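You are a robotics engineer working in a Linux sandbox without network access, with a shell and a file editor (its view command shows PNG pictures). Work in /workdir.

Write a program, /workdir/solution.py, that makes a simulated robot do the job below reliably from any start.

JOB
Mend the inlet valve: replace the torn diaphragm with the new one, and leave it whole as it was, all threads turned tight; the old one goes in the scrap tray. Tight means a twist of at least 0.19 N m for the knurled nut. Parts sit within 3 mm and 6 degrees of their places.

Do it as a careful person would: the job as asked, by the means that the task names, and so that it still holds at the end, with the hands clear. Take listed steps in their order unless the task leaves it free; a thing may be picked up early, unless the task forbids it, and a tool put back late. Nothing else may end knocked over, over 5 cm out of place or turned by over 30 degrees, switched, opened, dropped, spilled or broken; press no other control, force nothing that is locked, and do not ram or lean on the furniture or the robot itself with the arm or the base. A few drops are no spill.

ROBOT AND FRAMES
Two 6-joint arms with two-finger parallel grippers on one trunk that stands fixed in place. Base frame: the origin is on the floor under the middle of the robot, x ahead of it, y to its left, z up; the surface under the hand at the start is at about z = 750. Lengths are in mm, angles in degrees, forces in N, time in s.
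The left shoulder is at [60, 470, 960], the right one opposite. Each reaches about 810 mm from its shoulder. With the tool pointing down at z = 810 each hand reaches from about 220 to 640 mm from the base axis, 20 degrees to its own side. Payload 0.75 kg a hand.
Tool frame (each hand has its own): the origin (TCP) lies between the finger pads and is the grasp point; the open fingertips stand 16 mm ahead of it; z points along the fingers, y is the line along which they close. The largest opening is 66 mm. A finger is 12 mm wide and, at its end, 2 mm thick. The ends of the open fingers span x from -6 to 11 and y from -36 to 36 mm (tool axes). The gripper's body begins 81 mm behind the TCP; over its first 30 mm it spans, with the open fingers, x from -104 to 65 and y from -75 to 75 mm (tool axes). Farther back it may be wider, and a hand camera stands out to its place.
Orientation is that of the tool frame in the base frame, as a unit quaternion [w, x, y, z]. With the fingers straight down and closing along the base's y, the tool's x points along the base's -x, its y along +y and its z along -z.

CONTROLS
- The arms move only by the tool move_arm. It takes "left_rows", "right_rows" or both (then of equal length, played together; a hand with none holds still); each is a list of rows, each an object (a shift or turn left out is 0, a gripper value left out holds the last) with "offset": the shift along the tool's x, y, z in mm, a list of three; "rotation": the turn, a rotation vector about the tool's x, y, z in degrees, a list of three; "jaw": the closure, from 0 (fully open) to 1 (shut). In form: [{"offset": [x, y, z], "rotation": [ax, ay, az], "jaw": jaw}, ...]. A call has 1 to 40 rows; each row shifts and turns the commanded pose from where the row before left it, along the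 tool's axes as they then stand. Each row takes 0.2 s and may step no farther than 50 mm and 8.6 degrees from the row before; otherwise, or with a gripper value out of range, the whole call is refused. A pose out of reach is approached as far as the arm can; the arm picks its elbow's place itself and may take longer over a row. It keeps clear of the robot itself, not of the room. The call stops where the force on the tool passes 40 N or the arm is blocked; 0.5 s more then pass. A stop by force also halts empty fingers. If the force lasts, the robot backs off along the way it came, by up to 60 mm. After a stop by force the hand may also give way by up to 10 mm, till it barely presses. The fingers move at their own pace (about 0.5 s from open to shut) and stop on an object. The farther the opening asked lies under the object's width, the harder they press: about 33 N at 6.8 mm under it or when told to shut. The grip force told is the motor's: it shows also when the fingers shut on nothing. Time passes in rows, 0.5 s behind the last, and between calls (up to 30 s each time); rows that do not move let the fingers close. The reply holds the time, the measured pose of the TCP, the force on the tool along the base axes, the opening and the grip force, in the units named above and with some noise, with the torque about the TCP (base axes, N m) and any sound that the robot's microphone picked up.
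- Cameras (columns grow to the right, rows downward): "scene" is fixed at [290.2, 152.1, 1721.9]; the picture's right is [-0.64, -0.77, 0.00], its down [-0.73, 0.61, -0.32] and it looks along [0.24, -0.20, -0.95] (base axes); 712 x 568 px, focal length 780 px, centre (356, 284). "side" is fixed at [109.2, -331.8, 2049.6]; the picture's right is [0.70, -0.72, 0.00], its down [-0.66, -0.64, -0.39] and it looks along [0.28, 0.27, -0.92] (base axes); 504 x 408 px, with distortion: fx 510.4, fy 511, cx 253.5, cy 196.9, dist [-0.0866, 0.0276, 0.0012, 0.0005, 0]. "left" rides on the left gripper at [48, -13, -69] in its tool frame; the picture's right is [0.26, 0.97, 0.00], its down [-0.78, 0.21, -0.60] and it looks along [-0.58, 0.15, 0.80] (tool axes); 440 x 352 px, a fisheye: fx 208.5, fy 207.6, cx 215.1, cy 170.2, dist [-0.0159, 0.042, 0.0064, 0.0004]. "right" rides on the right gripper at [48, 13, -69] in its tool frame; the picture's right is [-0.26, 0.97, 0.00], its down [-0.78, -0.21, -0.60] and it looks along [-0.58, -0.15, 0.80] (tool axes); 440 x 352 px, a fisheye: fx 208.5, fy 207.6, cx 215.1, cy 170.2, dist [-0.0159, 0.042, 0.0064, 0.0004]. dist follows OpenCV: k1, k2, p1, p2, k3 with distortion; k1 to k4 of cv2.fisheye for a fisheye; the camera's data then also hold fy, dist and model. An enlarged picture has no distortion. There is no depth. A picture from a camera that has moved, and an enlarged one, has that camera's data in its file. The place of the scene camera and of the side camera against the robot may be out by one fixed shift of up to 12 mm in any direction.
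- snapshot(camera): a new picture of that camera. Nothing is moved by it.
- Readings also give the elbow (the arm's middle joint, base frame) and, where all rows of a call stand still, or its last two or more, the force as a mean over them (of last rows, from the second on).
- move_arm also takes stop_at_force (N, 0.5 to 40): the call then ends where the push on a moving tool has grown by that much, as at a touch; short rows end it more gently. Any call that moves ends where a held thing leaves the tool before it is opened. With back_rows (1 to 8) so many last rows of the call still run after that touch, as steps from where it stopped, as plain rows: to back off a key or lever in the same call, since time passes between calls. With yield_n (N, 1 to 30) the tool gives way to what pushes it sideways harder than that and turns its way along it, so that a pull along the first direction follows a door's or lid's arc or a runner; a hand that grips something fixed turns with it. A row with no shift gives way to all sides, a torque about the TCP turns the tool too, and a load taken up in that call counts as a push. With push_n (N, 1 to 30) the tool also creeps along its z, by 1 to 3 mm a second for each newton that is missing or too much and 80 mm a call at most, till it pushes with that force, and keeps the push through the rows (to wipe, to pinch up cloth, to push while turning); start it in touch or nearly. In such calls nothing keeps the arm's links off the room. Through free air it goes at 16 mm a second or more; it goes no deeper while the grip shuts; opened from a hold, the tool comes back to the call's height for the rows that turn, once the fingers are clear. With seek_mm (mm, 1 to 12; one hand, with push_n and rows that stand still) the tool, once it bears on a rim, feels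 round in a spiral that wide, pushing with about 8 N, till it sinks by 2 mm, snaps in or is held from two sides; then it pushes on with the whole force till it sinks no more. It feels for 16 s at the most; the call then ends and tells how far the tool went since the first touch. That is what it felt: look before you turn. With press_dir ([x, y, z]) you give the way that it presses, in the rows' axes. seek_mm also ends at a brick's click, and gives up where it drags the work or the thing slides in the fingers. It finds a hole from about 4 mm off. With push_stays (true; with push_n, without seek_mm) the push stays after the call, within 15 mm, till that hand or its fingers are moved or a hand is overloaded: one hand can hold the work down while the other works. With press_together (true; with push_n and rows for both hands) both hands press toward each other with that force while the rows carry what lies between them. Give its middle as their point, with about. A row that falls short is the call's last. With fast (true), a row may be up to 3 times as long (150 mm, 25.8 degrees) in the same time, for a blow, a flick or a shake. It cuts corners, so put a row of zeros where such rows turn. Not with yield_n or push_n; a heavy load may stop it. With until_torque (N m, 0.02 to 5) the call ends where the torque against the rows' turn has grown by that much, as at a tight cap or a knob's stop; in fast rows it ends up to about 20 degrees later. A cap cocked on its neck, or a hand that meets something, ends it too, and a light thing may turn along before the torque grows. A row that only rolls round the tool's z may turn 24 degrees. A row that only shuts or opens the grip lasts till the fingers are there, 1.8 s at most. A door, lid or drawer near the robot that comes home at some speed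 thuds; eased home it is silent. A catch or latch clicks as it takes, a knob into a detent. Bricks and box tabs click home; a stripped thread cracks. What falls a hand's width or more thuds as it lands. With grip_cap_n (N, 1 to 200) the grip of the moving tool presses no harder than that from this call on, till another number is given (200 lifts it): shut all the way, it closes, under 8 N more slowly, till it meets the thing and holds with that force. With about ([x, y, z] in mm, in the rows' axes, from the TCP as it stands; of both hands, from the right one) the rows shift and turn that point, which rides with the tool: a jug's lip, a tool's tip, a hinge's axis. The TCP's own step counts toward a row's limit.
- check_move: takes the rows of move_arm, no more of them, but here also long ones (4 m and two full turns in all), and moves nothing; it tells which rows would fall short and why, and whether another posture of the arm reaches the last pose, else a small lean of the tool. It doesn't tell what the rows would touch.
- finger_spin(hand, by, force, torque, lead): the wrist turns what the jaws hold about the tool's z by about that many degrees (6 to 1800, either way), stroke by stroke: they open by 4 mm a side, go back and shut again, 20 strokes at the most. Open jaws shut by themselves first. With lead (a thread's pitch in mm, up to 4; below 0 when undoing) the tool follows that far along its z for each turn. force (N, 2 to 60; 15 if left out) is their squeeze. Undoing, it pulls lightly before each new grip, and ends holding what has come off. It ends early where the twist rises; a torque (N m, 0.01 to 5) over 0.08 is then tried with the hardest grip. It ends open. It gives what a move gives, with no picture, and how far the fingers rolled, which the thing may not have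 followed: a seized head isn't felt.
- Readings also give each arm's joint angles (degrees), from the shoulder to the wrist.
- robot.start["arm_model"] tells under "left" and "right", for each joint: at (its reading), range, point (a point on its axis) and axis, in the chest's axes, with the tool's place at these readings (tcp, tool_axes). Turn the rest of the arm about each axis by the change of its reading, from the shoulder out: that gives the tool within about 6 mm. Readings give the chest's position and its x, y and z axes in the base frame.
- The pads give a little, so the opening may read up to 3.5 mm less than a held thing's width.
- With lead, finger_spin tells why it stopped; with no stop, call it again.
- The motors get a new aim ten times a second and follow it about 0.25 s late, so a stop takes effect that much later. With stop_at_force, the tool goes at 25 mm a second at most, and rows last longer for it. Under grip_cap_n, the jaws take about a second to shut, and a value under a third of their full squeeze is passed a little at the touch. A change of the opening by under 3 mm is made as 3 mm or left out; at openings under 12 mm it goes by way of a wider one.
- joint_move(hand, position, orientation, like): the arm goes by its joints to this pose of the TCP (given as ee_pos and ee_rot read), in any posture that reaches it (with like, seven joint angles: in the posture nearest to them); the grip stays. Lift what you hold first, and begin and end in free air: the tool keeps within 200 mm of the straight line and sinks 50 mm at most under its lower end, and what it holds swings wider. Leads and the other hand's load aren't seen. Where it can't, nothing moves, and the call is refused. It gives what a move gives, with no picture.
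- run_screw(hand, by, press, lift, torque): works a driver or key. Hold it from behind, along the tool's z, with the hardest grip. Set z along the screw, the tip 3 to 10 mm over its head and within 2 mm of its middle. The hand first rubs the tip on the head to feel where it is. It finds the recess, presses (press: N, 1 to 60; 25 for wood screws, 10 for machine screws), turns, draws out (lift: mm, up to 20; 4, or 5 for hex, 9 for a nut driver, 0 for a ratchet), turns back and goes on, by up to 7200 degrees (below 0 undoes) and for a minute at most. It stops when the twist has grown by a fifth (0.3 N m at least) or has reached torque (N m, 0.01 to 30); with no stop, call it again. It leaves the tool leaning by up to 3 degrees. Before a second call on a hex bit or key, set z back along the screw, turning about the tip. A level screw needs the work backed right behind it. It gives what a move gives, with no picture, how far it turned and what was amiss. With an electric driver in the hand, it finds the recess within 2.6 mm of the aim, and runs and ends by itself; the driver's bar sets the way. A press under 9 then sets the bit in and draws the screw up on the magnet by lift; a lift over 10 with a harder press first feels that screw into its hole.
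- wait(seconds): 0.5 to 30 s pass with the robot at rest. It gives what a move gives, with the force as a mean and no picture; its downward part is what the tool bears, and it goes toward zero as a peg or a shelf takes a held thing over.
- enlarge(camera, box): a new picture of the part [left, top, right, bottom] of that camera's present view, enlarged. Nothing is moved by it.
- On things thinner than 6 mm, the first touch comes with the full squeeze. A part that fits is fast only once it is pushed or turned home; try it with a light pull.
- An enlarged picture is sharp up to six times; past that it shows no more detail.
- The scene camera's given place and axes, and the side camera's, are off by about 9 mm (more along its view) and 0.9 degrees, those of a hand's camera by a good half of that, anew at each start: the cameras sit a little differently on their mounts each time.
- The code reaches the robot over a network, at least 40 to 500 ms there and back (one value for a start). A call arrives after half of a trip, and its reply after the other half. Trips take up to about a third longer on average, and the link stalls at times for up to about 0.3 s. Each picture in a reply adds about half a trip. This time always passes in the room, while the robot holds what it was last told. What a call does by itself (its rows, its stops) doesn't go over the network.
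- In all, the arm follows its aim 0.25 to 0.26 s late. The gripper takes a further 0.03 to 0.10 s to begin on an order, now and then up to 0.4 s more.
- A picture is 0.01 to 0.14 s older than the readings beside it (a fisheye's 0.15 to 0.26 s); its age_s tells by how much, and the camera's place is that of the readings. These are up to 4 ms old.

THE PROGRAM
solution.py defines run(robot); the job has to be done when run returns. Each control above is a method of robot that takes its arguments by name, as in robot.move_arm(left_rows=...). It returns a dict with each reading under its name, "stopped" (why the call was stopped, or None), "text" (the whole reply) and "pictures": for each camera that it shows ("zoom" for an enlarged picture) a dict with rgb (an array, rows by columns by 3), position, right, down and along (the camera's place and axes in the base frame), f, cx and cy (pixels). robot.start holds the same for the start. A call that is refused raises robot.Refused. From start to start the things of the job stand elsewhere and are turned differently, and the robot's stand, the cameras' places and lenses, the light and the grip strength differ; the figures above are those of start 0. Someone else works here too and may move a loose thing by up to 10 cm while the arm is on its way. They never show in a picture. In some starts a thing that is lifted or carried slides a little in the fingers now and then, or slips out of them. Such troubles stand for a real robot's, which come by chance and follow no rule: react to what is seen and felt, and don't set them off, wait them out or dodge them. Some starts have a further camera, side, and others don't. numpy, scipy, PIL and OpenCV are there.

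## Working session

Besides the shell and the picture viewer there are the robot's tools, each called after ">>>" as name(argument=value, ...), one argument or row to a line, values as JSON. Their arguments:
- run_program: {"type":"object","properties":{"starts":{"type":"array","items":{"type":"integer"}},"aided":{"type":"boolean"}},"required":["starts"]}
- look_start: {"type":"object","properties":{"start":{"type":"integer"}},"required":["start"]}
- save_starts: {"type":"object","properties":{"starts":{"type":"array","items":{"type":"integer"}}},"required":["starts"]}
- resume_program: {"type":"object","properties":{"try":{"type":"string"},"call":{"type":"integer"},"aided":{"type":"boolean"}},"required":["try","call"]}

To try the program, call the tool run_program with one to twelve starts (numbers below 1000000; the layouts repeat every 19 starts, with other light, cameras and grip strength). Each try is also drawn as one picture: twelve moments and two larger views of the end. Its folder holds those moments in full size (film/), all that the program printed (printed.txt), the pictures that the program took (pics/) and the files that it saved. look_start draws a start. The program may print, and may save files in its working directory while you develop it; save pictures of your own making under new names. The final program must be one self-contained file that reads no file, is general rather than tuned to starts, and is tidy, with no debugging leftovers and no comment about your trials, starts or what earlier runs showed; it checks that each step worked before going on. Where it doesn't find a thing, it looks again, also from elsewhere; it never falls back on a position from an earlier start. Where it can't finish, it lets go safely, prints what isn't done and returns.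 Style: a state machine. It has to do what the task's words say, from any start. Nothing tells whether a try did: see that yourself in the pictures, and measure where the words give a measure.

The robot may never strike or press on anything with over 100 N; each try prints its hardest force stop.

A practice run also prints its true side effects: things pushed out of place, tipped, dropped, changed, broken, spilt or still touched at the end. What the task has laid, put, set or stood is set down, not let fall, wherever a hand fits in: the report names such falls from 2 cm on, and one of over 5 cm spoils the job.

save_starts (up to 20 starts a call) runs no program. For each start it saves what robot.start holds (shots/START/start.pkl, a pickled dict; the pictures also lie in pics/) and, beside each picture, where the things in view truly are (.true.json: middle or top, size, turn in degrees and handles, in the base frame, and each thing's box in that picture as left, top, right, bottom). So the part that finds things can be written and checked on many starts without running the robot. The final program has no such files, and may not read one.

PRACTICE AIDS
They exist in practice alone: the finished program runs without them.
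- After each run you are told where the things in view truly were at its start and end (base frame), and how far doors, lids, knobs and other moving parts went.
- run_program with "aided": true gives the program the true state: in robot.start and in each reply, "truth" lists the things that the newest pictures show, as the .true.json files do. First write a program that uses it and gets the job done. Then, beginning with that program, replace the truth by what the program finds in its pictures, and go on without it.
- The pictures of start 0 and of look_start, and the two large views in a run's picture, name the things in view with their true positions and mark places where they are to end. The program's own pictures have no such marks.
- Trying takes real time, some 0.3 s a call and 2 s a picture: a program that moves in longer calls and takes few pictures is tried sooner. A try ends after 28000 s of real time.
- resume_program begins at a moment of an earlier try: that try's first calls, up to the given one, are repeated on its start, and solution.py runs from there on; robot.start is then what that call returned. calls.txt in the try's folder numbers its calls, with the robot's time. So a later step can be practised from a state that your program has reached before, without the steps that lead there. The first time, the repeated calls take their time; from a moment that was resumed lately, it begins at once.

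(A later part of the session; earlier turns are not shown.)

```bash
cd /workdir && cat src/k_hand.py
```

```text
# ---------------------------------------------------------------- handling the parts

CLEAR = 146.0   # height over the board at which a fingertip or a carried part passes over the valve
# The hand's outline in the tool's frame: x from and to, half the width, and the z that it comes down to.
HAND_BOXES = [(-104, 65, 75, -81), (25, 75, 36, -52)]
# Where the tries at a seat are aimed, along the tool's x and y.
AIMS = [(0, 0), (0, 0), (0.9, 0), (-0.9, 0), (0, 0.9), (0, -0.9), (1.7, 0), (-1.7, 0), (0, 0), (0, 0)]
# Viewpoints: the tool's lean, the way that it leans and its roll (degrees), and the camera's distance.
SURVEY_VIEWS = [(0, 0, -45, 230), (25, 0, 0, 220), (18, 70, 60, 220), (18, -70, -70, 220),
                (0, 0, 140, 200), (0, 0, -140, 200), (10, 0, 90, 200)]
SEARCH_ROLLS = (0, 100, -100)
FRESH_ROLLS = (0, 0, 35, -35)   # a part that is lost again is looked at from other sides
ANY_TURN = np.arange(0, 360, 30) * DEG
PINCH = 12.0   # how far ahead of the TCP the fingertips hold a part
MOST_LEAN = 39 * DEG   # beyond this the hand's body comes down as far as the fingertips
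STROKE = 160 * DEG   # the wrist rolls a nut from this far on one side to as far on the other
SIDE_PUSH = 6.0   # the most, in N, that the soft waist is asked for; more would wind it up like a spring
SNUG, TIGHT = 0.11, 0.28   # readings of the twist in N m; the wrist's own friction is in them


def body_gap(points):
    """How near some points, given in the tool's frame, come to the hand's body."""
    x, y, z = points.T
    return min(np.linalg.norm(np.maximum([low - x, x - high, np.abs(y) - half, z - depth], 0), axis=0).min()
               for low, high, half, depth in HAND_BOXES)


class Hand:
    """What one arm does with the valve and its parts."""

    def __init__(self, arm, bench):
        self.arm, self.bench, self.survey = arm, bench, bench.survey
        self.gripped = None      # the load's pose in the camera's frame as it was gripped
        self.gripped_at = None   # the tool's height at that moment

    # ---- getting about

    def cruising_height(self):
        part = self.bench.held_by(self.arm)
        level = TABLE_TOP + BOARD_THICKNESS if self.survey.valve is None else self.bench.level
        hang = max(part.grasp, self.arm.tool[2, 3] - lowest(part.solids, self.bench.pose(part)) - 8) if part else 0
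        return level + CLEAR + max(16.4, hang)

    def go(self, pose, jaw=None):
        """Rise clear of everything, and go to a pose in free air."""
        self.arm.rise(self.cruising_height(), 20.0)
        self.arm.travel(self.arm.eased(pose), jaw)

    def go_over(self, pose, jaw=None):
        self.go(shift(z=max(self.cruising_height() - pose[2, 3], 0)) @ pose, jaw)

    def park(self):
        place = np.array([330, 430 * self.arm.sign, 1000])
        if np.linalg.norm(self.arm.tool[:3, 3] - place) > 60:
            self.go(shift(*place) @ DOWN)

    def face(self, target, lean, way, roll, distance):
        """Bring the camera to look at a point, leaning farther out where the reach calls for it."""
        arm = self.arm
        outward = np.arctan2(*(target - arm.chain.shoulder)[1::-1])
        for more in range(0, 65, 5):
            x, y = (lean * DEG * f(outward + way * DEG) + more * DEG * f(outward) for f in (np.cos, np.sin))
            rot = (turn(y, -x) @ turn(z=outward + roll * DEG) @ DOWN)[:3, :3]
            sight, offset = rot @ [-0.34, 0, 0.94], rot @ arm.mount[:3, 3]
            back = max(distance, (self.cruising_height() + 3 - target[2] + offset[2]) / max(-sight[2], 0.3))
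            pose = rigid(rot, target - back * sight - offset)
            if arm.reaches(pose, 33):
                return self.go_over(pose, None if self.bench.held_by(arm) else FULL_OPENING)
        raise Trouble(f'the {arm.name} arm gets no view of a place')

    def clearance(self, tool, valve=None):
        """How far the hand's body stays from the studs."""
        return body_gap(apply(inv(tool) @ shift(z=8), studs_of(self.survey.valve if valve is None else valve)))

    def crowding(self, tool, opening):
        """How awkwardly near the open hand comes to anything; infinite where it would touch."""
        ends = [finger.corners.reshape(2, 4, 3) for finger in finger_solids(opening)]
        rings = np.vstack([np.linspace(tip, tip + 1.3 * (root - tip), 14) for tip, root in ends])
        fingers = np.vstack([rings, (rings + np.roll(rings, 1, axis=1)) / 2]).reshape(-1, 3)
        body = [(x, y, depth) for low, high, half, depth in HAND_BOXES for x in (low, high) for y in (-half, 0, half)]
        margins = np.r_[np.zeros(len(fingers)), np.full(len(body), 7)]
        gap = np.inf
        for solids, pose in self.bench.standing():
            points = apply(inv(pose) @ tool, np.vstack([fingers, body]))
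            gap = min(gap, body_gap(apply(inv(tool) @ pose, corners_of(solids))) - 7,
                      *((solid.gaps(points) - margins).min() for solid in solids))
        return np.inf if gap < 0 else 0.7 * max(4 - gap, 0)

    def effort(self, tool):
        """How awkward a pose of the tool is."""
        if not self.arm.reaches(tool, 18) or self.arm.leeway(tool) < 0:
            return np.inf
        angles = self.arm.angles_for(tool)
        stretch = max(35 * DEG - angles[2], 0, angles[2] - 143 * DEG)
        tight = 0.3 * max(20 - self.clearance(tool), 0) + 0.15 * max(12 - self.arm.leeway(tool), 0)
        return abs(angles[5]) + tight + 10 * stretch + 5 * lean_of(tool @ DOWN)

    def handiest(self, choices, cost):
        costs = [cost(choice) for choice in choices]
        if np.isinf(min(costs)):
            raise Trouble(f'the {self.arm.name} arm does not reach far enough')
        return choices[int(np.argmin(costs))]

    # ---- looking

    def find_valve(self, swing=45):
        """Search for the valve round where it was thought to be, from one side after another."""
        for roll in SEARCH_ROLLS:
            self.face(apply(self.survey.valve, [0, 0, 50]), 0, 0, roll, 320)
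            fit = self.bench.search_valve(self.arm, self.survey.valve, 150, swing)
            if fit:
                self.survey.saw_valve(self.arm, fit)
            if fit or (self.bench.board is not None and self.bench.see_valve(self.arm)):
                return
            swing = max(swing, 85)
        raise Trouble('the valve is not to be found')

    def calibrate(self):
        """Learn the arm's errors by looking at the valve from all round, and at the fingers."""
        seen = 0
        for view in SURVEY_VIEWS:
            self.face(apply(self.survey.valve, [0, 0, 60]), *view)
            if self.bench.see_valve(self.arm):
                seen += 1
            else:
                self.find_valve()
        if seen < 4:
            raise Trouble(f'the {self.arm.name} camera does not see the valve well')
        for opening in (24, 46):
            self.arm.open_to(opening)
            self.bench.see_fingers(self.arm)

    def scan(self, place):
        """Pictures of a place and what is round it, from several sides."""
        snapshots = []
        for roll in SEARCH_ROLLS:
            self.face(np.r_[place[:2], self.bench.level], 0, 0, roll, 320)
            snapshots.append(self.arm.snapshot())
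        return snapshots

    def examine(self, part, place, guesses=()):
        """Look closely, from several sides, whether a lost part lies at a place and how. Gives the best guess, or None."""
        arm, bench, sights = self.arm, self.bench, []
        for roll in SEARCH_ROLLS:
            self.face(place, 0, 0, roll + FRESH_ROLLS[part.losses % len(FRESH_ROLLS)], 200)
            guesses = guesses or bench.guesses(arm.snapshot(), part, place)
            if guesses:
                alive = [guess for guess in guesses if guess.sightings or guess.merit >= 0]
                arm.zoom(np.vstack([apply(guess.pose, corners_of(guess.pile[0])) for guess in alive]), 10)
                sights.append((arm.view, arm.camera, bench.scenery(arm)))
            for guess in guesses:
                guess.test(*sights[-1])
            guesses = guesses if any(guess.sightings for guess in guesses) else []
        guesses = [guess for guess in guesses if guess.sightings]
        leaders = {lean_of(guess.pose) < 45 * DEG: guess for guess in sorted(guesses, key=lambda guess: guess.merit)}
        guesses += [guess.refined(sights) for guess in leaders.values()]
        guesses = [guess for guess in guesses if guess.trust > 0.53 and guess.merit > 62 and bench.has_room(part, guess.pose)]
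        return max(guesses, key=lambda guess: guess.merit, default=None)

    def examine_valve(self, part):
        """Look whether a lost part has come to rest on the valve, where it can lie any way. Gives the best guess, or None."""
        arm, bench = self.arm, self.bench
        middle, sights = apply(self.survey.valve, [0, 0, 75]), []
        for roll in SEARCH_ROLLS:
            self.face(middle, 0, 0, roll + FRESH_ROLLS[part.losses % len(FRESH_ROLLS)], 215)
            arm.zoom(apply(self.survey.valve, corners_of(VALVE_ROOM)))
            sights.append((arm.view, arm.camera, bench.scenery(arm)))
        guesses = [Guess(part, pile, pose, spread(4, 4, 5, 7, 7, 7))
                   for pile in bench.piles(part)[:2] for pose in tumbled_poses(part, pile[0], sights, middle, 80)]
        for sight, guess in itertools.product(sights, guesses):
            guess.test(*sight)
        poses = [guess.pose for guess in sorted(guesses, key=lambda guess: -guess.merit)[:5] if guess.merit > 10]
        places = [apply(pose, part.middle) for pose in poses]
        guesses = [Guess(part, pile, pose, spread(3, 3, 4, 7, 7, 7))
                   for pose, place in zip(poses, places) if apart(place, places[0]) < 30 for pile in bench.piles(part)]
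        return self.examine(part, places[0], guesses) if guesses else None

    def look(self, part, reach, lean, least=0.42):
        """Fit a part that is not in a hand; reach (mm) and lean (degrees) tell how unsure its pose is."""
        pose = self.bench.pose(part)
        doubt = spread(reach, reach, 1.5, lean, lean, 1.7 * reach if part.yaws or lean_of(pose) > 20 * DEG else 0.1)
        return self.bench.see_part(self.arm, part, part.own_doubt(pose, doubt), least)

    def look_at(self, thing, reach):
        """Bring the pose of the valve, or of a pile of parts that lies about, up to date."""
        while isinstance(thing, Part) and thing.host is not None:
            thing = thing.host
        if thing is self.survey:
            if not self.bench.see_valve(self.arm):
                raise Trouble('the valve is not where it was')
        elif not (self.look(thing, reach, reach / 2, 0.6) or self.look(thing, 8.0, 3.0)):
            raise Trouble(f'the {thing.name} is not where it was', thing)

    def look_at_load(self, part):
        """Find how a part lies in the fingers. It is taken to lie as it was gripped unless it has clearly slid."""
        def fit_within(play, along):
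            pose = self.bench.pose(part)
            pivot = adjoint(inv(pose) @ self.arm.tool @ shift(x=2, z=PINCH))
            doubt = pivot @ spread(0.8 * play, 0.5, along, 0.7, 1.5 * play, 1.5 if part.yaws else 0.1) @ pivot.T
            return self.bench.fit(self.arm, part, pose, doubt, new_view=play == 1), doubt

        part.local = self.gripped
        near, doubt = fit_within(1, 0.5)
        slid = to_vector(inv(self.gripped) @ near.pose)
        stays = near.share > 0.4 and near.count > 25 and slid @ np.linalg.solve(doubt, slid) < 12
        clearly = max(near.share + 0.25, 0.7)
        for along, least in ((4.5, clearly), (2.0, clearly if stays else 0.4)):
            far = fit_within(4, along)[0] if least < 1 else near
            if far.share > least and far.count > 25:
                self.gripped = part.local = far.pose
                return
        part.local = near.pose if stays else self.gripped

    def holds(self, part):
        return abs(self.arm.opening - part.width) < (3.6 if part.squeeze < 20 else 2.6)

    def check_load(self, part):
        if not self.holds(part):
            raise Trouble(f'the {part.name} has slipped out of the fingers', part)
        self.look_at_load(part)

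    def spring_shows(self):
        """Whether the latest view shows the spring on top of the plunger: copper is much redder than steel."""
        view, pose = self.arm.view, inv(self.arm.camera) @ self.bench.pose(self.bench.plunger)
        facing = pose @ turn(z=np.arctan2(*inv(pose)[1::-1, 3]))
        patch = np.array([[5, y, z] for y in (-1.5, 0, 1.5) for z in np.arange(-4, 4, 0.5)])
        steel, copper = (np.median(log_colour(view.colours(view.project(apply(facing @ shift(z=height), patch))[None]))[..., 1])
                         for height in (20, 33))
        return copper - steel > 0.3

    def sees_spring(self):
        """Look from one side after another whether the spring stands on the plunger."""
        plunger = self.bench.plunger
        for roll in (0, 50, -50):
            self.face(self.bench.pose(plunger)[:3, 3], 0, 0, roll, 170)
            self.look_at(plunger, 1.0)
            self.arm.zoom(apply(self.bench.pose(plunger), corners_of(self.bench.model(plunger)[0])))
            if self.spring_shows():
                return True
        return False

    def check_plunger(self):
        """A plunger that slips may leave its spring between the fingertips."""
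        arm, bench = self.arm, self.bench
        if bench.spring.host is not bench.plunger or self.spring_shows():
            return
        bench.plunger.host, bench.plunger.local = bench.plunger.origin
        fit = max((bench.fit(arm, bench.spring, arm.tool @ shift(1.5, 0, depth) @ DOWN, spread(1, 0.7, 2, 2, 3, 0.1))
                   for depth in range(5, 28, 3)), key=lambda fit: fit.share * fit.count)
        if fit.share > 0.4:
            bench.spring.host, bench.spring.local = arm, fit.pose
            self.gripped, bench.spring.origin = fit.pose, (bench.plunger, bench.spring.seat)
            raise Trouble('the spring came up without the plunger')
        bench.plunger.host, bench.plunger.local = arm, self.gripped

    # ---- moving parts

    def turns(self, part, host, tool):
        """The turns about a round part's axis that may be given to the tool. In the valve it keeps in line with the studs."""
        if self.bench.bearer(host) is not self.survey or part in self.bench.nuts:
            return ANY_TURN
        return yaw_of(self.survey.valve) - yaw_of(tool @ DOWN) + (np.array([0, 180]) - 15 * self.arm.sign) * DEG

    def grasp_on(self, part, yaw=0.0, lean=0.0):
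        """The tool's pose in the part's frame. The pads' middle lies a little towards the camera."""
        aside = 0 if part in self.bench.nuts and not lean else 1.5 + 1.5 * abs(np.sin(lean))
        return upright(0, 0, part.grasp - PINCH, yaw) @ turn(y=-lean) @ DOWN @ shift(-aside, 0, -PINCH)

    def grasps(self, part):
        """The grips that take a part straight from its top."""
< truncated lines 273-328 >
... arm)
        if np.linalg.norm(arm.settle(bench.pose(part) @ grasp, 0.9, 1.5)) > 3.5:
            raise Trouble(f'the hand does not get down to the {part.name}', part)
        arm.open_to(0, grip_cap_n=part.squeeze if part.squeeze > 20 or bench.plunger.host is part else 5)
        if not self.holds(part):
            raise Trouble(f'the grip on the {part.name} is {arm.opening} mm wide', part)
        self.take(part)
        arm.rise(arm.tool[2, 3] + 8, 2.0)
        self.lift(part)

    def take(self, part):
        """Note that a gripped part goes with the hand from now on."""
        arm, bench = self.arm, self.bench
        in_tool = inv(arm.tool) @ bench.pose(part)
        in_tool[1, 3] = 0
        part.origin, self.gripped_at = (part.host, part.local), arm.tool[2, 3]
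        bench.hand_over(part, arm, arm.tool @ in_tool)
        self.gripped = part.local
        self.survey.jolt(0.7, 0.5)

    def lift(self, part):
        """Lift a gripped part out of its guides, and check that it has come along."""
        if self.holds(part):
            self.arm.rise(self.gripped_at + 14 + (0 if part.origin[0] is None else part.entry), 6.0)
        self.check_load(part)

    def let_go(self, part, host):
        """Open the fingers round a part that is borne, and draw them off it."""
        arm = self.arm
        arm.relax()
        self.bench.hand_over(part, host)
        arm.open_to(part.opening)
        arm.rise(arm.tool[2, 3] + 26, 6.0)

    def set_down(self, part, spot, host=None):
        """Set the held part on a spot, which is given in the frame of host, as upright as the hand's lean allows."""
        arm, bench = self.arm, self.bench

        def tilt():
            back = self.tool_for(part, np.eye(4)) @ DOWN
            return unit(np.cross(back[:3, 2], [0, 0, 1])) * max(lean_of(back) - MOST_LEAN, 0)

        def tool(yaw):
            return self.tool_for(part, levelled(bench.frame(host) @ spot) @ turn(z=yaw) @ resting(part.solids, tilt()))

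        def cost(yaw):
            return self.effort(tool(yaw)) + min(self.crowding(shift(z=6) @ tool(yaw), part.opening), 10)

        yaw = self.handiest(ANY_TURN, cost)
        self.go_over(tool(yaw))
        if host is not None:
            self.look_at(host, 4.0)
        arm.step_to(arm.eased(shift(z=30) @ tool(yaw)))
        self.check_load(part)
        arm.settle(shift(z=10) @ tool(yaw), 2.0, 2.5, 3)
        for depth in (2, 4.5, 8, 12):
            if arm.sink(shift(z=-depth) @ tool(yaw)) > 2.3 or arm.force[2] > 10:
                break
        self.let_go(part, host)
        if lean_of(bench.pose(part)) > 8 * DEG or not (self.look(part, 2.0, 1.0) or self.look(part, 6.0, 4.0)):
            bench.lose(part)
            guess = self.examine(part, apply(part.local, part.middle))
            if not guess:
                raise Trouble(f'the {part.name} is not where it was set down')
            bench.accept(guess)

    def insert(self, part, host, push):
        """Lower the held part into its seat on host, and keep hold. push is the overtravel in mm."""
        arm, bench = self.arm, self.bench
        seat, entry = part.seat, part.entry

        def tool(height, yaw=0.0):
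            return self.tool_for(part, bench.frame(host) @ shift(z=height) @ seat @ turn(z=yaw))

        if part in bench.nuts:
            seat, entry = seat @ shift(z=THREAD), entry - THREAD
            seat = seat @ turn(z=yaw_of(arm.rolled(tool(0), -STROKE * arm.chain.roll_way)) - yaw_of(tool(0)))
        elif not part.yaws:
            seat = seat @ turn(z=self.handiest(self.turns(part, host, tool(0)), lambda yaw: self.effort(tool(0, yaw))))
        self.go_over(tool(entry + 30))
        arm.step_to(arm.eased(tool(entry + 30)))
        self.look_at(host, 3.0)
        for aside in AIMS:
            arm.settle(tool(entry + 12), 2.0, 3.0, 3)
            self.look_at(host, 1.5)
            self.check_load(part)
            arm.poise(tool(entry - 1) @ shift(*aside), 4.0, 0.4)
            arm.dip(tool(entry - 4.5)[2, 3])
            left = arm.sink(tool(-push)) - push
            self.survey.jolt(0.5, 0.4)
            allowed = 0.7 if host is bench.new else 1.8   # the diaphragm gives way under a plunger that stands on its rim
            if left < allowed and apart(arm.tool[:3, 3], tool(0)[:3, 3]) < 3.0:
                if part.yaws:
                    arm.settle(tool(0.8), 0.6, 1.4, 3)
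                return
            arm.rise(tool(entry + 10)[2, 3], 5.0)
        raise Trouble(f'the {part.name} does not go into its seat')

    def sits(self, part):
        """Look whether a part sits in its seat, with the spring on top if it bears that."""
        bench = self.bench
        self.look_at(part.host, 1.0)
        return (bench.see_part(self.arm, part, spread(1.5, 1.5, 2.0, 2, 2, 2.5 if part.yaws else 0.1)) and part.judge_seat()
                and (bench.spring not in bench.model(part)[1][1:] or self.spring_shows()))

    def fit_in(self, part, host, push=3.5):
        """Bring a part to its seat on host, leave it there and check it."""
        if part.sits_on(host):
            return
        self.pick(part)
        self.insert(part, host, push)
        self.let_go(part, host)
        part.seated = False
        part.local = placed = part.seat @ turn(z=yaw_of(part.local))
        if not self.sits(part):
            part.local = placed
            self.face(self.bench.pose(part)[:3, 3], 0, 0, 60, 170)
            if not self.sits(part):
                raise Trouble(f'the {part.name} does not sit right', part)

    # ---- the nuts

    def counted_height(self, nut):
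        return (inv(nut.seat) @ nut.local)[2, 3]

    def nut_height(self, nut):
        """How high over its seat the latest view of the valve shows a nut; None where it does not show."""
        fit = self.bench.fit(self.arm, nut, self.bench.pose(nut), spread(0.3, 0.3, 2.5, 0.1, 0.1, 0.1), new_view=False)
        return (inv(self.survey.valve @ nut.seat) @ self.arm.camera @ fit.pose)[2, 3] if fit.share > 0.45 else None

    def grip_nut(self, nut, roll, aside=0.0):
        """Close the fingers on a nut on its stud, with the wrist at a roll. Gives the height at which it was seen."""
        arm, bench = self.arm, self.bench

        def tool():
            return arm.rolled(bench.pose(nut) @ self.grasp_on(nut), roll) @ shift(x=-aside)

        gap = pose_gap(tool(), arm.tool)
        if arm.aim_known and np.hypot(*gap[:2]) < 5 and 0 < gap[2] < 18:
            arm.roll_to(roll)
        else:
            self.go_over(tool(), nut.opening)
        self.look_at(self.survey, 1.0)
        height = self.nut_height(nut)
        if arm.tool[2, 3] > tool()[2, 3] + 20:
            arm.settle(shift(z=17) @ tool(), 2.0, 4.0, 2)
        if np.linalg.norm(arm.settle(tool(), 0.8, 1.5)) > 3.5:
            raise Trouble('the hand does not get down to a nut')
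        arm.open_to(0, grip_cap_n=200)
        if not self.holds(nut):
            raise Trouble(f'the grip on a nut is {arm.opening} mm wide')
        return height

    def release_nut(self, nut, height):
        """Take the strain off the arm, open the fingers and raise them well off the yoke; the nut now stands at height."""
        arm = self.arm
        arm.relax()
        arm.open_to(nut.opening)
        arm.rise(arm.tool[2, 3] + 6, 6.0)
        nut.host, nut.local, nut.seated = self.survey, nut.seat @ shift(z=np.clip(height, 0, THREAD)), True
        self.survey.jolt()

    def comes_free(self):
        """Try the gripped nut with a light pull."""
        for height in (8, 12):
            self.arm.rise(self.gripped_at + height, 2.0)
            if self.arm.tool[2, 3] > self.gripped_at + 4:
                return True
        return False

    def unscrew(self, nut):
        """Turn a nut off its stud in even strokes, so that it comes free in the last one, and lift it."""
        arm, way = self.arm, self.arm.chain.roll_way
        for _ in range(18):
            seen = self.grip_nut(nut, STROKE * way)
            height = min(self.counted_height(nut), THREAD)
            if seen is not None and seen < height - 2.0:
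                height = max(seen, 0.0)
            left = (THREAD + 0.7 - height) * 2 * np.pi
            angle, level = left / np.ceil(left / (2 * STROKE)), arm.tool[2, 3]
            if not arm.roll_to((STROKE - angle) * way):
                height += angle / (2 * np.pi)
            if height > THREAD or arm.tool[2, 3] > level + 4:
                nut.local = nut.seat @ shift(z=THREAD)
                self.take(nut)
                if self.comes_free():
                    return self.lift(nut)
                height = min(height, THREAD - 0.1)
            self.release_nut(nut, height)
        raise Trouble('a nut does not come off')

    def run_down(self, nut, goal):
        """Turn a nut down in long strokes till it stands at a height. The turns are counted, and checked by eye."""
        arm, way = self.arm, self.arm.chain.roll_way
        for _ in range(14):
            height = self.counted_height(nut)
            if height < goal + 0.05:
                return
            seen = self.grip_nut(nut, -STROKE * way)
            if seen is not None and seen > max(height + 3.0, THREAD - 1.5):   # it has not caught the thread
                height = min(seen - 0.5, THREAD)
            if height > THREAD - 1:
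                arm.step_to(shift(z=-2) @ arm.tool, free=False)
            angle = min((height - goal) * 2 * np.pi, 2 * STROKE)
            if not arm.roll_to((angle - STROKE) * way):
                height -= angle / (2 * np.pi)
            self.release_nut(nut, height)
        raise Trouble('a nut does not follow the fingers')

    def start_nut(self, nut):
        """Set a nut on its stud and give it its first turn."""
        self.pick(nut)
        self.insert(nut, self.survey, 3)
        self.arm.roll_to(STROKE * self.arm.chain.roll_way)
        self.release_nut(nut, THREAD - STROKE / np.pi)

    def twist(self, nut, wanted):
        """Turn a nut down step by step till the wrist feels a twist. Gives the twist that it felt."""
        arm, way = self.arm, self.arm.chain.roll_way
        step, span, aside = (7, 98, 1.5) if wanted > SNUG else (29, 319, 0.0)
        for _ in range(5):
            self.grip_nut(nut, -span / 2 * DEG * way, aside)
            felt = [0.0]
            for _ in range(span // step):
                if arm.roll_to(arm.aim[5] + step * DEG * way, 15) or not self.holds(nut):
                    break
                felt.append(arm.moment[2])
                if np.mean(felt[-2:]) > wanted or felt[-1] > wanted + 0.06 or min(felt[-6:]) > 0.8 * TIGHT:
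                    self.release_nut(nut, 0)
                    return felt[-1]
            self.release_nut(nut, 0)
        raise Trouble('a nut does not get tight')

    # ---- the valve

    def coil_turn(self):
        """Look how far the coil, which is free to turn on its tube, stands out of line."""
        coil = self.bench.coil
        for roll in (0, 50, -50):
            self.face((self.bench.pose(coil) @ PLUG)[:3, 3], 0, 0, roll, 170)
            coil.seated = False
            seen = self.bench.see_valve(self.arm) and self.bench.see_part(self.arm, coil, spread(0.7, 0.7, 0.7, 0.3, 0.3, 6))
            coil.local, coil.seated = coil.seat @ turn(z=yaw_of(coil.local)), True
            if seen:
                return abs(yaw_of(coil.local))
        raise Trouble('the coil does not show well')

    def straighten_coil(self):
        """Pinch the coil's plug where it is to be, which turns the coil there."""
        arm = self.arm
        grasps = [self.bench.coil.seat @ PLUG @ upright(0, -1, 38, yaw * DEG) @ DOWN for yaw in (90, -90)]
        grasp = self.handiest(grasps, lambda grasp: self.effort(self.survey.valve @ grasp))
        self.go_over(self.survey.valve @ grasp, 40)
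        arm.settle(shift(z=26) @ self.survey.valve @ grasp, 2.0, 4.0, 3)
        self.look_at(self.survey, 1.0)
        if np.linalg.norm(arm.settle(self.survey.valve @ grasp, 0.5, 1.5)) > 3:
            raise Trouble('the hand does not get down to the plug')
        arm.open_to(0, grip_cap_n=8)
        arm.open_to(40, grip_cap_n=200)
        arm.rise(arm.tool[2, 3] + 30, 6.0)

    def drag(self, target):
        """Slide the valve, held low by its nearer end, towards a pose. The arm is stiff only towards its shoulder and away."""
        arm, survey = self.arm, self.survey
        # The hand's body has to stay over the nuts.
        height = 37 + max((self.counted_height(nut) for nut in self.bench.nuts if nut.host is survey), default=0)

        def grasp_at(end, lean, side):
            return upright(40 * end, 0, height, np.pi * (end > 0)) @ turn(x=side * DEG) @ shift(z=9) @ turn(y=-lean * DEG) @ DOWN

        def cost(choice):
            tools = [pose @ grasp_at(*choice) for pose in (survey.valve, target)]
            stretch = sum(max(35 - arm.angles_for(tool)[2] / DEG, 0) if arm.reaches(tool, 18) else np.inf for tool in tools)
            return abs(choice[1] - 15) + 6 * abs(choice[2]) + 5 * stretch + apart(tools[0][:3, 3], arm.chain.shoulder)

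        grasp = grasp_at(*self.handiest(list(itertools.product((1, -1), (0, 8, 15, 22, 30, 38), (0, -3, 3, -6, 6))), cost))
        self.go_over(survey.valve @ grasp @ shift(z=-100), FULL_OPENING)
        for back in (95, 60, 26):
            arm.settle(arm.eased(survey.valve @ grasp @ shift(z=-back)), 1.5, 3.0, 3)
            self.look_at(survey, 1.0)
        if np.linalg.norm(arm.settle(survey.valve @ grasp, 1.5, 2.5, 4)) > 5:
            raise Trouble('the hand does not get down to the valve')
        arm.open_to(0, grip_cap_n=200)
        grip = inv(survey.valve) @ arm.tool
        first = None
        pull, lift, stuck = 12.0, 2.0, 0
        for _ in range(70):
            gap = pose_gap(arm.tool @ inv(grip), target)
            outward = unit((arm.tool[:3, 3] - arm.chain.shoulder)[:2])
            along, across = gap[:2] @ outward, gap[:2] - (gap[:2] @ outward) * outward
            first = first or np.sign(along)
            if abs(arm.opening - 55) > 4 or first * along < 3 or stuck > 4:
                break
            force = pull * first * outward + unit(across) * min(pull * np.linalg.norm(across) / abs(along), SIDE_PUSH)
            before = arm.tool[:2, 3]
            if arm.shove(np.r_[force, lift], arm.tool[:3, :3] @ inv(grip)[:3, 3], np.clip(gap[5], -3 * DEG, 3 * DEG)):
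                break
            went = first * (arm.tool[:2, 3] - before) @ outward
            stuck = stuck + 1 if pull == 30 and went < 0.5 else 0
            pull = float(np.clip(pull + 0.6 * (4 - went), 4, 30))
            lift = float(np.clip(lift + 0.4 * (arm.force[2] + 2), -6, 10))
        arm.relax()
        survey.slide_valve(arm.tool @ inv(grip), 3.0, 3.0)
        arm.open_to(FULL_OPENING)
        arm.step_to(arm.tool @ shift(z=-30), 8.0)
        arm.step_to(arm.eased(arm.tool @ shift(z=-65)))
        if not self.bench.see_valve(arm):
            self.find_valve()
```

```bash
cd /workdir && sed -n 268,332p src/k_hand.py
```

```text
        aside = 0 if part in self.bench.nuts and not lean else 1.5 + 1.5 * abs(np.sin(lean))
        return upright(0, 0, part.grasp - PINCH, yaw) @ turn(y=-lean) @ DOWN @ shift(-aside, 0, -PINCH)

    def grasps(self, part):
        """The grips that take a part straight from its top."""
        tool = self.bench.pose(part) @ self.grasp_on(part)
        return [self.grasp_on(part, yaw) for yaw in (np.radians(part.yaws) if part.yaws else self.turns(part, part.host, tool))]

    def hindrance(self, part, grasp):
        """The crowding at a grip on a part that lies about. A part that was seen near the floor is taken to lie on it."""
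        if part.host is not None:
            return 0
        hover = lowest(part.solids, part.local) - floor_at(self.bench, part.local[:3, 3])
        return self.crowding(shift(z=-hover if hover < 5 else 0) @ part.local @ grasp, part.opening)

    def best_pinch(self, part):
        """The cost of the best grip on a part, however it lies, and that grip. It has to lean towards a toppled part's top."""
        pose, choices, best = self.bench.pose(part), [], (np.inf, None)
        floor, level = lowest(part.solids, pose), np.arctan2(pose[2, 1], pose[2, 0])
        holds = [(0, level + yaw * DEG) for yaw in range(0, 360, 15)]
        if part is self.bench.yoke:
            holds = itertools.product((0, -20, 20, -35, 35), np.radians(part.yaws))
        fingers, spare = finger_solids(part.width), (2 + 0.3 * max(floor - self.bench.level - 5, 0)) * DEG
        for (along, yaw), lean in itertools.product(holds, np.arange(-165, 166, 3) * DEG):
            tool = pose @ shift(along) @ self.grasp_on(part, yaw, lean)
            if lean_of(tool @ DOWN) < MOST_LEAN + spare:
                tool = shift(z=max(floor + 1.8 - lowest(fingers, tool), 0)) @ tool
                choices.append(((along / 25) ** 2 + abs(lean) + 20 * max(abs(lean) - MOST_LEAN, 0), tool))
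        for cost, tool in sorted(choices, key=lambda choice: choice[0]):
            if cost < best[0]:
                cost += self.effort(tool)
            if cost < best[0]:
                best = min(best, (cost + self.hindrance(part, inv(pose) @ tool), inv(pose) @ tool), key=lambda choice: choice[0])
        return best

    def has_at_hand(self, part, valve=None):
        """Whether a part stands upright on the board or the table, where the hand gets straight down on it."""
        pose = self.bench.pose(part)
        return lean_of(pose) < 6 * DEG and pose[2, 3] < self.bench.level + 8 and any(
            self.arm.reaches(levelled(pose) @ grasp, 34) and self.clearance(levelled(pose) @ grasp, valve) > 12
            and np.isfinite(self.effort(pose @ grasp) + self.hindrance(part, grasp)) for grasp in self.grasps(part))

    def tool_for(self, part, pose):
        """The tool's pose that gives the held part a pose."""
        return pose @ inv(self.arm.mount @ part.local)

    def pick(self, part, grasp=None):
        """Grip a part, straight from its top unless another grip is given, and lift it clear."""
        arm, bench = self.arm, self.bench
        if part.host is arm:
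            return
        if grasp is None:
            stands = [bench.pose(part)] + ([self.survey.valve @ part.seat] if part.yaws else [])
            grasp = self.handiest(self.grasps(part),
                                  lambda grip: self.hindrance(part, grip) + sum(self.effort(pose @ grip) for pose in stands))
        self.go_over(bench.pose(part) @ grasp @ shift(z=-52), part.opening)
        for back, reach in ((52, 3.0), (24, 1.5)):
            arm.step_to(arm.eased(bench.pose(part) @ grasp @ shift(z=-back)))
            self.look_at(part, reach)
        if part.host is None and lean_of(part.local) > 20 * DEG:
            bench.bed(part, arm)
        if np.linalg.norm(arm.settle(bench.pose(part) @ grasp, 0.9, 1.5)) > 3.5:
            raise Trouble(f'the hand does not get down to the {part.name}', part)
        arm.open_to(0, grip_cap_n=part.squeeze if part.squeeze > 20 or bench.plunger.host is part else 5)
        if not self.holds(part):
```

```bash
cd /workdir && cat src/l_job.py
```

```text
# ---------------------------------------------------------------- the job

OVERVIEWS = [(450, 260), (330, 330), (330, 110)]   # where each hand, on its own side, looks down on the table
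TRIES = 7   # how often a state is taken up again
# Where the job can still go on after a state is given up.
CARRY_ON = {'line_up_coil': 'tighten', 'tighten': 'scrap_old', 'scrap_old': 'put_back', 'put_back': 'inspect'}


class Job:
    """The state machine. Each state is a method that gives the next one's name, and can be taken up again."""

    def __init__(self, robot):
        arms = [Arm(robot, side) for side in ('right', 'left')]
        self.setbacks = (Trouble, robot.Refused, ValueError, cv2.error)
        self.cameras = [Eye(robot, name) for name in ('scene', 'side') if name in robot.start['pictures']]
        self.survey = Survey(arms)
        self.bench = Bench(self.survey)
        self.hands = [Hand(arm, self.bench) for arm in arms]
        self.worker, self.helper = self.hands
        self.active = self.worker
        self.ground = None
        self.home, self.station = None, None   # where the valve stood, and where it is worked on
        self.fitted, self.twists = [], {}
        self.state, self.interrupted, self.failures = 'find_valve', None, {}

    def use(self, hand):
        """Give one hand the room over the table."""
        for other in self.hands:
            if other is not hand:
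                other.park()
        self.active = hand
        return hand

    def choose_worker(self):
        self.worker, self.helper = sorted(self.hands, key=lambda hand: farther_stud(self.survey.valve, hand.arm))

    def nearest(self, place):
        return self.use(min(self.hands, key=lambda hand: apart(hand.arm.chain.shoulder, place) - 60 * (hand is self.active)))

    # ---- states

    def find_valve(self):
        for hand in self.hands:
            hand.park()
        around = shift(480, 0, TABLE_TOP + BOARD_THICKNESS)
        for eye in self.cameras + self.hands:
            if isinstance(eye, Hand):
                self.use(eye).go(upright(360, 150 * eye.arm.sign, 1050) @ DOWN)
                eye = eye.arm
            fit = self.bench.search_valve(eye, around, 330, 180)
            if fit:
                pose = eye.camera @ fit.pose
                self.survey.place_valve(upright(*pose[:2, 3], around[2, 3], yaw_of(pose)), spread(60, 60, 2, 0.1, 0.1, 10))
                self.choose_worker()
                return 'look_round'
        raise Trouble('the valve is not to be found')

    def look_round(self):
        for hand in (self.worker, self.helper):
            self.use(hand).find_valve(180)
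            hand.calibrate()
        return 'plan'

    def plan(self):
        bench = self.bench
        snapshots = self.overview()
        self.choose_worker()
        bench.board = find_board(snapshots, self.survey.valve)
        self.ground = Ground(bench, snapshots)
        for part in (bench.tray, bench.new):
            if part.lost and not self.locate(self.examined(part, self.leads(part, snapshots, bench.board[:3, 3], 420, 4))):
                raise Trouble(f'the {part.name} is not to be found')
        self.home = self.survey.valve
        self.station = self.ground.slide_for(self.worker.arm)
        return 'bring_near'

    def bring_near(self):
        self.bring(self.bench.new, self.worker, self.station)
        self.reach_valve()
        bench = self.bench
        for part in [bench.old, bench.yoke, bench.bonnet, bench.coil] + bench.nuts:
            self.spot_for(part, part is bench.old and self.worker.arm.name == 'right')
        return 'take_off_nuts'

    def take_off_nuts(self):
        for nut in self.bench.nuts:
            if nut.host is self.survey:
                self.reach_valve()
                self.use(self.worker).unscrew(nut)
            self.lay_aside(nut)
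        return 'strip'

    def strip(self):
        for part in (self.bench.yoke, self.bench.coil, self.bench.bonnet):
            self.lay_aside(part)
        return 'check_spring'

    def check_spring(self):
        """The spring can come up caught in the bonnet's tube. It then drops out under the bonnet, or else goes back with it."""
        bench, spring, bonnet = self.bench, self.bench.spring, self.bench.bonnet
        if spring.host is bench.plunger and not self.use(self.worker).sees_spring():
            spring.host, spring.local = bonnet, np.eye(4)
        if spring.host is bonnet and self.failures.get(self.state, 0) < 3:
            bench.lose(spring)
            self.ground.spots[spring] = spring.local
            self.use(self.worker).pick(bonnet)
            self.worker.set_down(bonnet, self.spot_for(bonnet))
            raise Trouble('the spring is not on the plunger')
        return 'move_plunger'

    def move_plunger(self):
        hand, plunger, spring, new = self.worker, self.bench.plunger, self.bench.spring, self.bench.new
        if spring.host is hand.arm and lean_of(self.bench.pose(plunger)) > 6 * DEG:
            hand.set_down(spring, self.spot_for(spring))
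        if spring.host is hand.arm:
            hand.fit_in(spring, plunger, 0)
        if plunger.host is hand.arm and new.host is None and not hand.has_at_hand(new):
            hand.set_down(plunger, self.spot_for(plunger))
        if plunger.host is not hand.arm and not plunger.sits_on(new):
            self.use(hand).face(self.bench.pose(new)[:3, 3], 0, 0, 0, 170)
            hand.look_at(new, 4.0)
            for part in (new, plunger):
                self.bring(part, hand)
            self.reach_valve()
            self.use(hand).pick(plunger)
            hand.check_plunger()
        self.use(hand).fit_in(plunger, new, 5)
        if spring.host is not self.bench.bonnet and not spring.sits_on(plunger):
            for part in (new, spring):
                self.bring(part, hand)
            self.use(hand).fit_in(spring, plunger, 0)
        return 'take_out_old'

    def take_out_old(self):
        bench = self.bench
        if self.tray_spot(self.worker) is None:
            self.lay_aside(bench.old, shared=True)
        else:
            self.scrap(self.worker)
        return 'build_up'

    def build_up(self):
        bench = self.bench
        if not bench.plunger.sits_on(bench.new) or not (bench.spring.sits_on(bench.plunger) or bench.spring.host is bench.bonnet):
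            return 'move_plunger'
        for part in bench.stack:
            if part not in self.fitted:
                self.bring(part, self.worker)
                self.reach_valve()
                self.use(self.worker).fit_in(part, part.holders[0], 5 if part is bench.new else 3.5)
                self.fitted.append(part)
        return 'run_nuts_down'

    def run_nuts_down(self):
        for nut, height in zip(self.bench.nuts, (0.2, 0.7)):
            if nut.host is not self.survey:
                self.bring(nut, self.worker)
                self.reach_valve()
                self.use(self.worker).start_nut(nut)
            self.reach_valve()
            self.worker.run_down(nut, height)
        return 'line_up_coil'

    def line_up_coil(self):
        self.reach_valve()
        for allowed in (2.5, 3, 3.5, 4):
            if self.use(self.worker).coil_turn() < allowed * DEG:
                return 'tighten'
            self.worker.straighten_coil()
        raise Trouble('the coil does not come into line')

    def tighten(self):
        """The yoke is a see-saw, so the nuts are tightened in turn."""
        first, second = self.bench.nuts
        self.reach_valve()
        self.worker.twist(second, SNUG)
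        for nut in (first, second, first):
            self.twists[nut] = self.worker.twist(nut, TIGHT)
        return 'scrap_old'

    def scrap_old(self):
        if self.bench.old.host is not self.bench.tray:
            hand = next((hand for hand in (self.helper, self.worker) if self.tray_spot(hand) is not None), None)
            if hand is None:
                raise Trouble('no hand reaches the scrap tray', self.bench.tray)
            self.scrap(hand)
        return 'put_back'

    def put_back(self):
        shoulder = self.worker.arm.chain.shoulder
        if abs(apart(self.survey.valve[:3, 3], shoulder) - apart(self.home[:3, 3], shoulder)) > 25:
            self.use(self.worker).drag(self.home)
        return 'inspect'

    def inspect(self):
        hand = self.use(self.worker)
        for roll in (0, 60, -60):
            hand.face(apply(self.survey.valve, [0, 0, 80]), 0, 0, roll, 200)
            hand.look_at(self.survey, 1.0)
            if all((hand.nut_height(nut) or 0) < 3.5 for nut in self.bench.nuts):
                return 'done'
        raise Trouble('a nut stands high over its seat')

    # ---- steps that several states share

    def spot_for(self, part, shared=False):
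        arms = [self.worker.arm] + ([self.helper.arm] if shared else [])
        return self.ground.reserve(part, arms, [self.station, self.survey.valve])

    def lay_aside(self, part, shared=False):
        if part.host is None:
            self.bring(part, self.worker)
        else:
            self.reach_valve()
            self.use(self.worker).pick(part)
            self.worker.set_down(part, self.spot_for(part, shared))

    def bring(self, part, hand, valve=None):
        """See to it that a part that lies about stands upright and at hand; the other arm passes it on if need be."""
        if part.host is not None or hand.has_at_hand(part, valve):
            return
        valves = [self.station, self.survey.valve]
        shared = self.ground.best_spot(part, [other.arm for other in self.hands], valves)
        for _ in range(4):
            pinches = {other: other.best_pinch(part) for other in ([hand] if shared is None else self.hands)}
            mover = min(pinches, key=lambda other: pinches[other][0] + 1.5 * (other is not hand))
            if pinches[mover][1] is None:
                raise Trouble(f'no hand gets at the {part.name}', part)
            spot = self.ground.reserve(part, {hand.arm, mover.arm}, valves)
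            self.use(mover).pick(part, pinches[mover][1])
            mover.set_down(part, spot)
            if lean_of(part.local) < 20 * DEG:
                return
        raise Trouble(f'the {part.name} does not come upright')

    def reach_valve(self):
        """Slide the valve to where the working arm gets straight down on both nuts, unless it is there."""
        hand = self.worker
        for _ in range(3):
            self.station = self.ground.slide_for(hand.arm)
            if apart(self.station[:3, 3], self.survey.valve[:3, 3]) < 8 + 3 * self.failures.get(self.state, 0):
                return
            part = self.bench.held_by(hand.arm)
            if part:
                hand.set_down(part, self.spot_for(part))
            self.use(hand).drag(self.station)

    def tray_spot(self, hand):
        """A place in the tray, in its frame, that a hand gets straight down on; None where there is none."""
        bench = self.bench
        choices = [(min(hand.effort(levelled(bench.tray.local @ spot) @ hand.grasp_on(bench.old, yaw)) for yaw in ANY_TURN)
                    + abs(spot[0, 3]) / 30, spot) for spot in (shift(x, 0, 4) for x in (0, -20, 20))]
        cost, spot = min(choices, key=lambda choice: choice[0])
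        return spot if np.isfinite(cost) else None

    def scrap(self, hand):
        old, tray = self.bench.old, self.bench.tray
        if old.host is not tray:
            self.bring(old, hand)
            self.use(hand).pick(old)
            hand.set_down(old, self.tray_spot(hand), tray)

    def overview(self):
        """Pictures of the whole table, taken by both hands."""
        snapshots = []
        for hand in sorted(self.hands, key=lambda hand: hand is not self.active):
            for x, y in OVERVIEWS:
                self.use(hand).go(upright(x, y * hand.arm.sign, self.bench.level + 290) @ DOWN)
                snapshots.append(hand.arm.snapshot())
        return snapshots

    def leads(self, part, snapshots, around, reach, count):
        """The places where some pictures show something like a lost part, the likeliest first."""
        places = []
        for rests, most in ((part.rests[:1], count // 2), (part.rests, count)):
            suspects = [suspect for snapshot in snapshots for rest in rests
                        for suspect in self.bench.suspects(snapshot, part, rest, around, reach)]
            for _, place in sorted(suspects, key=lambda suspect: -suspect[0]):
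                if len(places) < most and self.ground.is_open(place) and all(apart(place, other) > 30 for other in places):
                    places.append(place)
                    yield place

    def examined(self, part, places):
        return (self.nearest(place).examine(part, place) for place in places)

    def locate(self, findings):
        """Go on seeking till a lost part shows beyond doubt, or else take the best guess. Tells whether there was one."""
        guesses = []
        for guess in filter(None, findings):
            guesses.append(guess)
            if guess.trust > 0.7 and guess.merit > np.clip(5 * guess.part.size, 70, 130):
                break
        if guesses:
            self.bench.accept(max(guesses, key=lambda guess: guess.merit))
        return bool(guesses)

    # ---- when something goes wrong

    def withdraw(self, hand):
        """Take a hand off whatever it touches, unless it still holds its load."""
        arm, part = hand.arm, self.bench.held_by(hand.arm)
        if part and hand.holds(part):
            return
        if part:
            self.bench.lose(part)
        arm.relax()
        arm.open_to(min(max(arm.opening + 12, 38), FULL_OPENING) if arm.opening > 20 else 26)
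        arm.rise(arm.tool[2, 3] + 25, 6.0)

    def trail(self, part):
        """Seek a lost part at its seat and on the valve if it was near them, then round its last place, then everywhere."""
        bench = self.bench
        place = np.r_[part.local[:2, 3], bench.support(part.local[:3, 3])]
        if bench.seats_near(part, place):
            yield from self.examined(part, [place])
        if apart(place, self.survey.valve[:3, 3]) < 130:
            yield self.use(self.worker).examine_valve(part)
        near = self.nearest(place).scan(place)
        yield from self.examined(part, self.ground.strays(near, part)[:3])
        yield from self.examined(part, self.leads(part, near, place, 220, 3))
        wide = self.overview()
        yield from self.examined(part, self.ground.strays(near + wide, part)[:4])
        yield from self.examined(part, self.leads(part, wide, bench.board[:3, 3], 420, 4))
        yield self.use(self.worker).examine_valve(part)

    def recover(self):
        """The state after any trouble: get the hand clear and its view free, and find the valve and what is lost again."""
        bench, hand = self.bench, self.active
        self.withdraw(hand)
        if self.home is None:
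            return self.interrupted
        load = bench.held_by(hand.arm)
        slim = load in (bench.plunger, bench.spring) and hand is self.worker   # these stay in the hand if they are upright
        if load and not (slim and lean_of(hand.tool_for(load, DOWN)) < 6 * DEG):
            hand.set_down(load, self.spot_for(load, hand is self.helper))
        before = self.survey.valve
        hand.find_valve()
        if apart(before[:3, 3], self.survey.valve[:3, 3]) > 15:
            self.home = self.survey.valve @ inv(before) @ self.home
        for part in reversed(bench.parts):
            if part.lost and not self.locate(self.trail(part)):
                print(f'The {part.name} shows nowhere; it will be felt for where it came from.')
                (part.host, part.local), part.lost = part.origin, False
        return self.interrupted

    def step(self):
        try:
            self.state = getattr(self, self.state)()
        except self.setbacks as trouble:
            print(f'{self.state}: {trouble}')
            if getattr(trouble, 'part', None):
                self.bench.lose(trouble.part)
            if self.state != 'recover':
                self.interrupted, self.state = self.state, 'recover'
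            self.failures[self.interrupted] = self.failures.get(self.interrupted, 0) + 1
            if self.failures[self.interrupted] > TRIES:
                self.leave()
                self.state = CARRY_ON.get(self.interrupted, 'done')

    def report(self):
        bench = self.bench
        lacks = [f'the {part.name} is not fitted' for part in bench.stack if part not in self.fitted]
        if len(self.twists) < len(bench.nuts):
            lacks.append('the nuts are not tightened')
        if bench.old.host is not bench.tray:
            lacks.append('the torn diaphragm is not in the scrap tray')
        lacks += [f'{state} was given up' for state, count in self.failures.items() if count > TRIES]
        if lacks:
            print('Not done: ' + '; '.join(lacks) + '.')
        else:
            twists = ' and '.join(f'{twist:.2f}' for twist in self.twists.values())
            print(f'The valve is mended, its nuts took {twists} N m, and the torn diaphragm lies in the scrap tray.')

    def leave(self):
        """Set down what is still held, and take both hands clear."""
        for hand in sorted(self.hands, key=lambda hand: hand is not self.active):
            try:
                part = self.bench.held_by(hand.arm)
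                if part and hand.holds(part):
                    hand.set_down(part, self.ground.reserve(part, [hand.arm], [self.survey.valve]))
                elif hand.arm.tool[2, 3] < hand.cruising_height() - 20:
                    self.withdraw(hand)
                hand.park()
            except self.setbacks as trouble:
                print(f'Not done: the {hand.arm.name} hand is not clear: {trouble}')


def run(robot):
    job = Job(robot)
    while job.state != 'done':
        job.step()
    job.leave()
    job.report()
```

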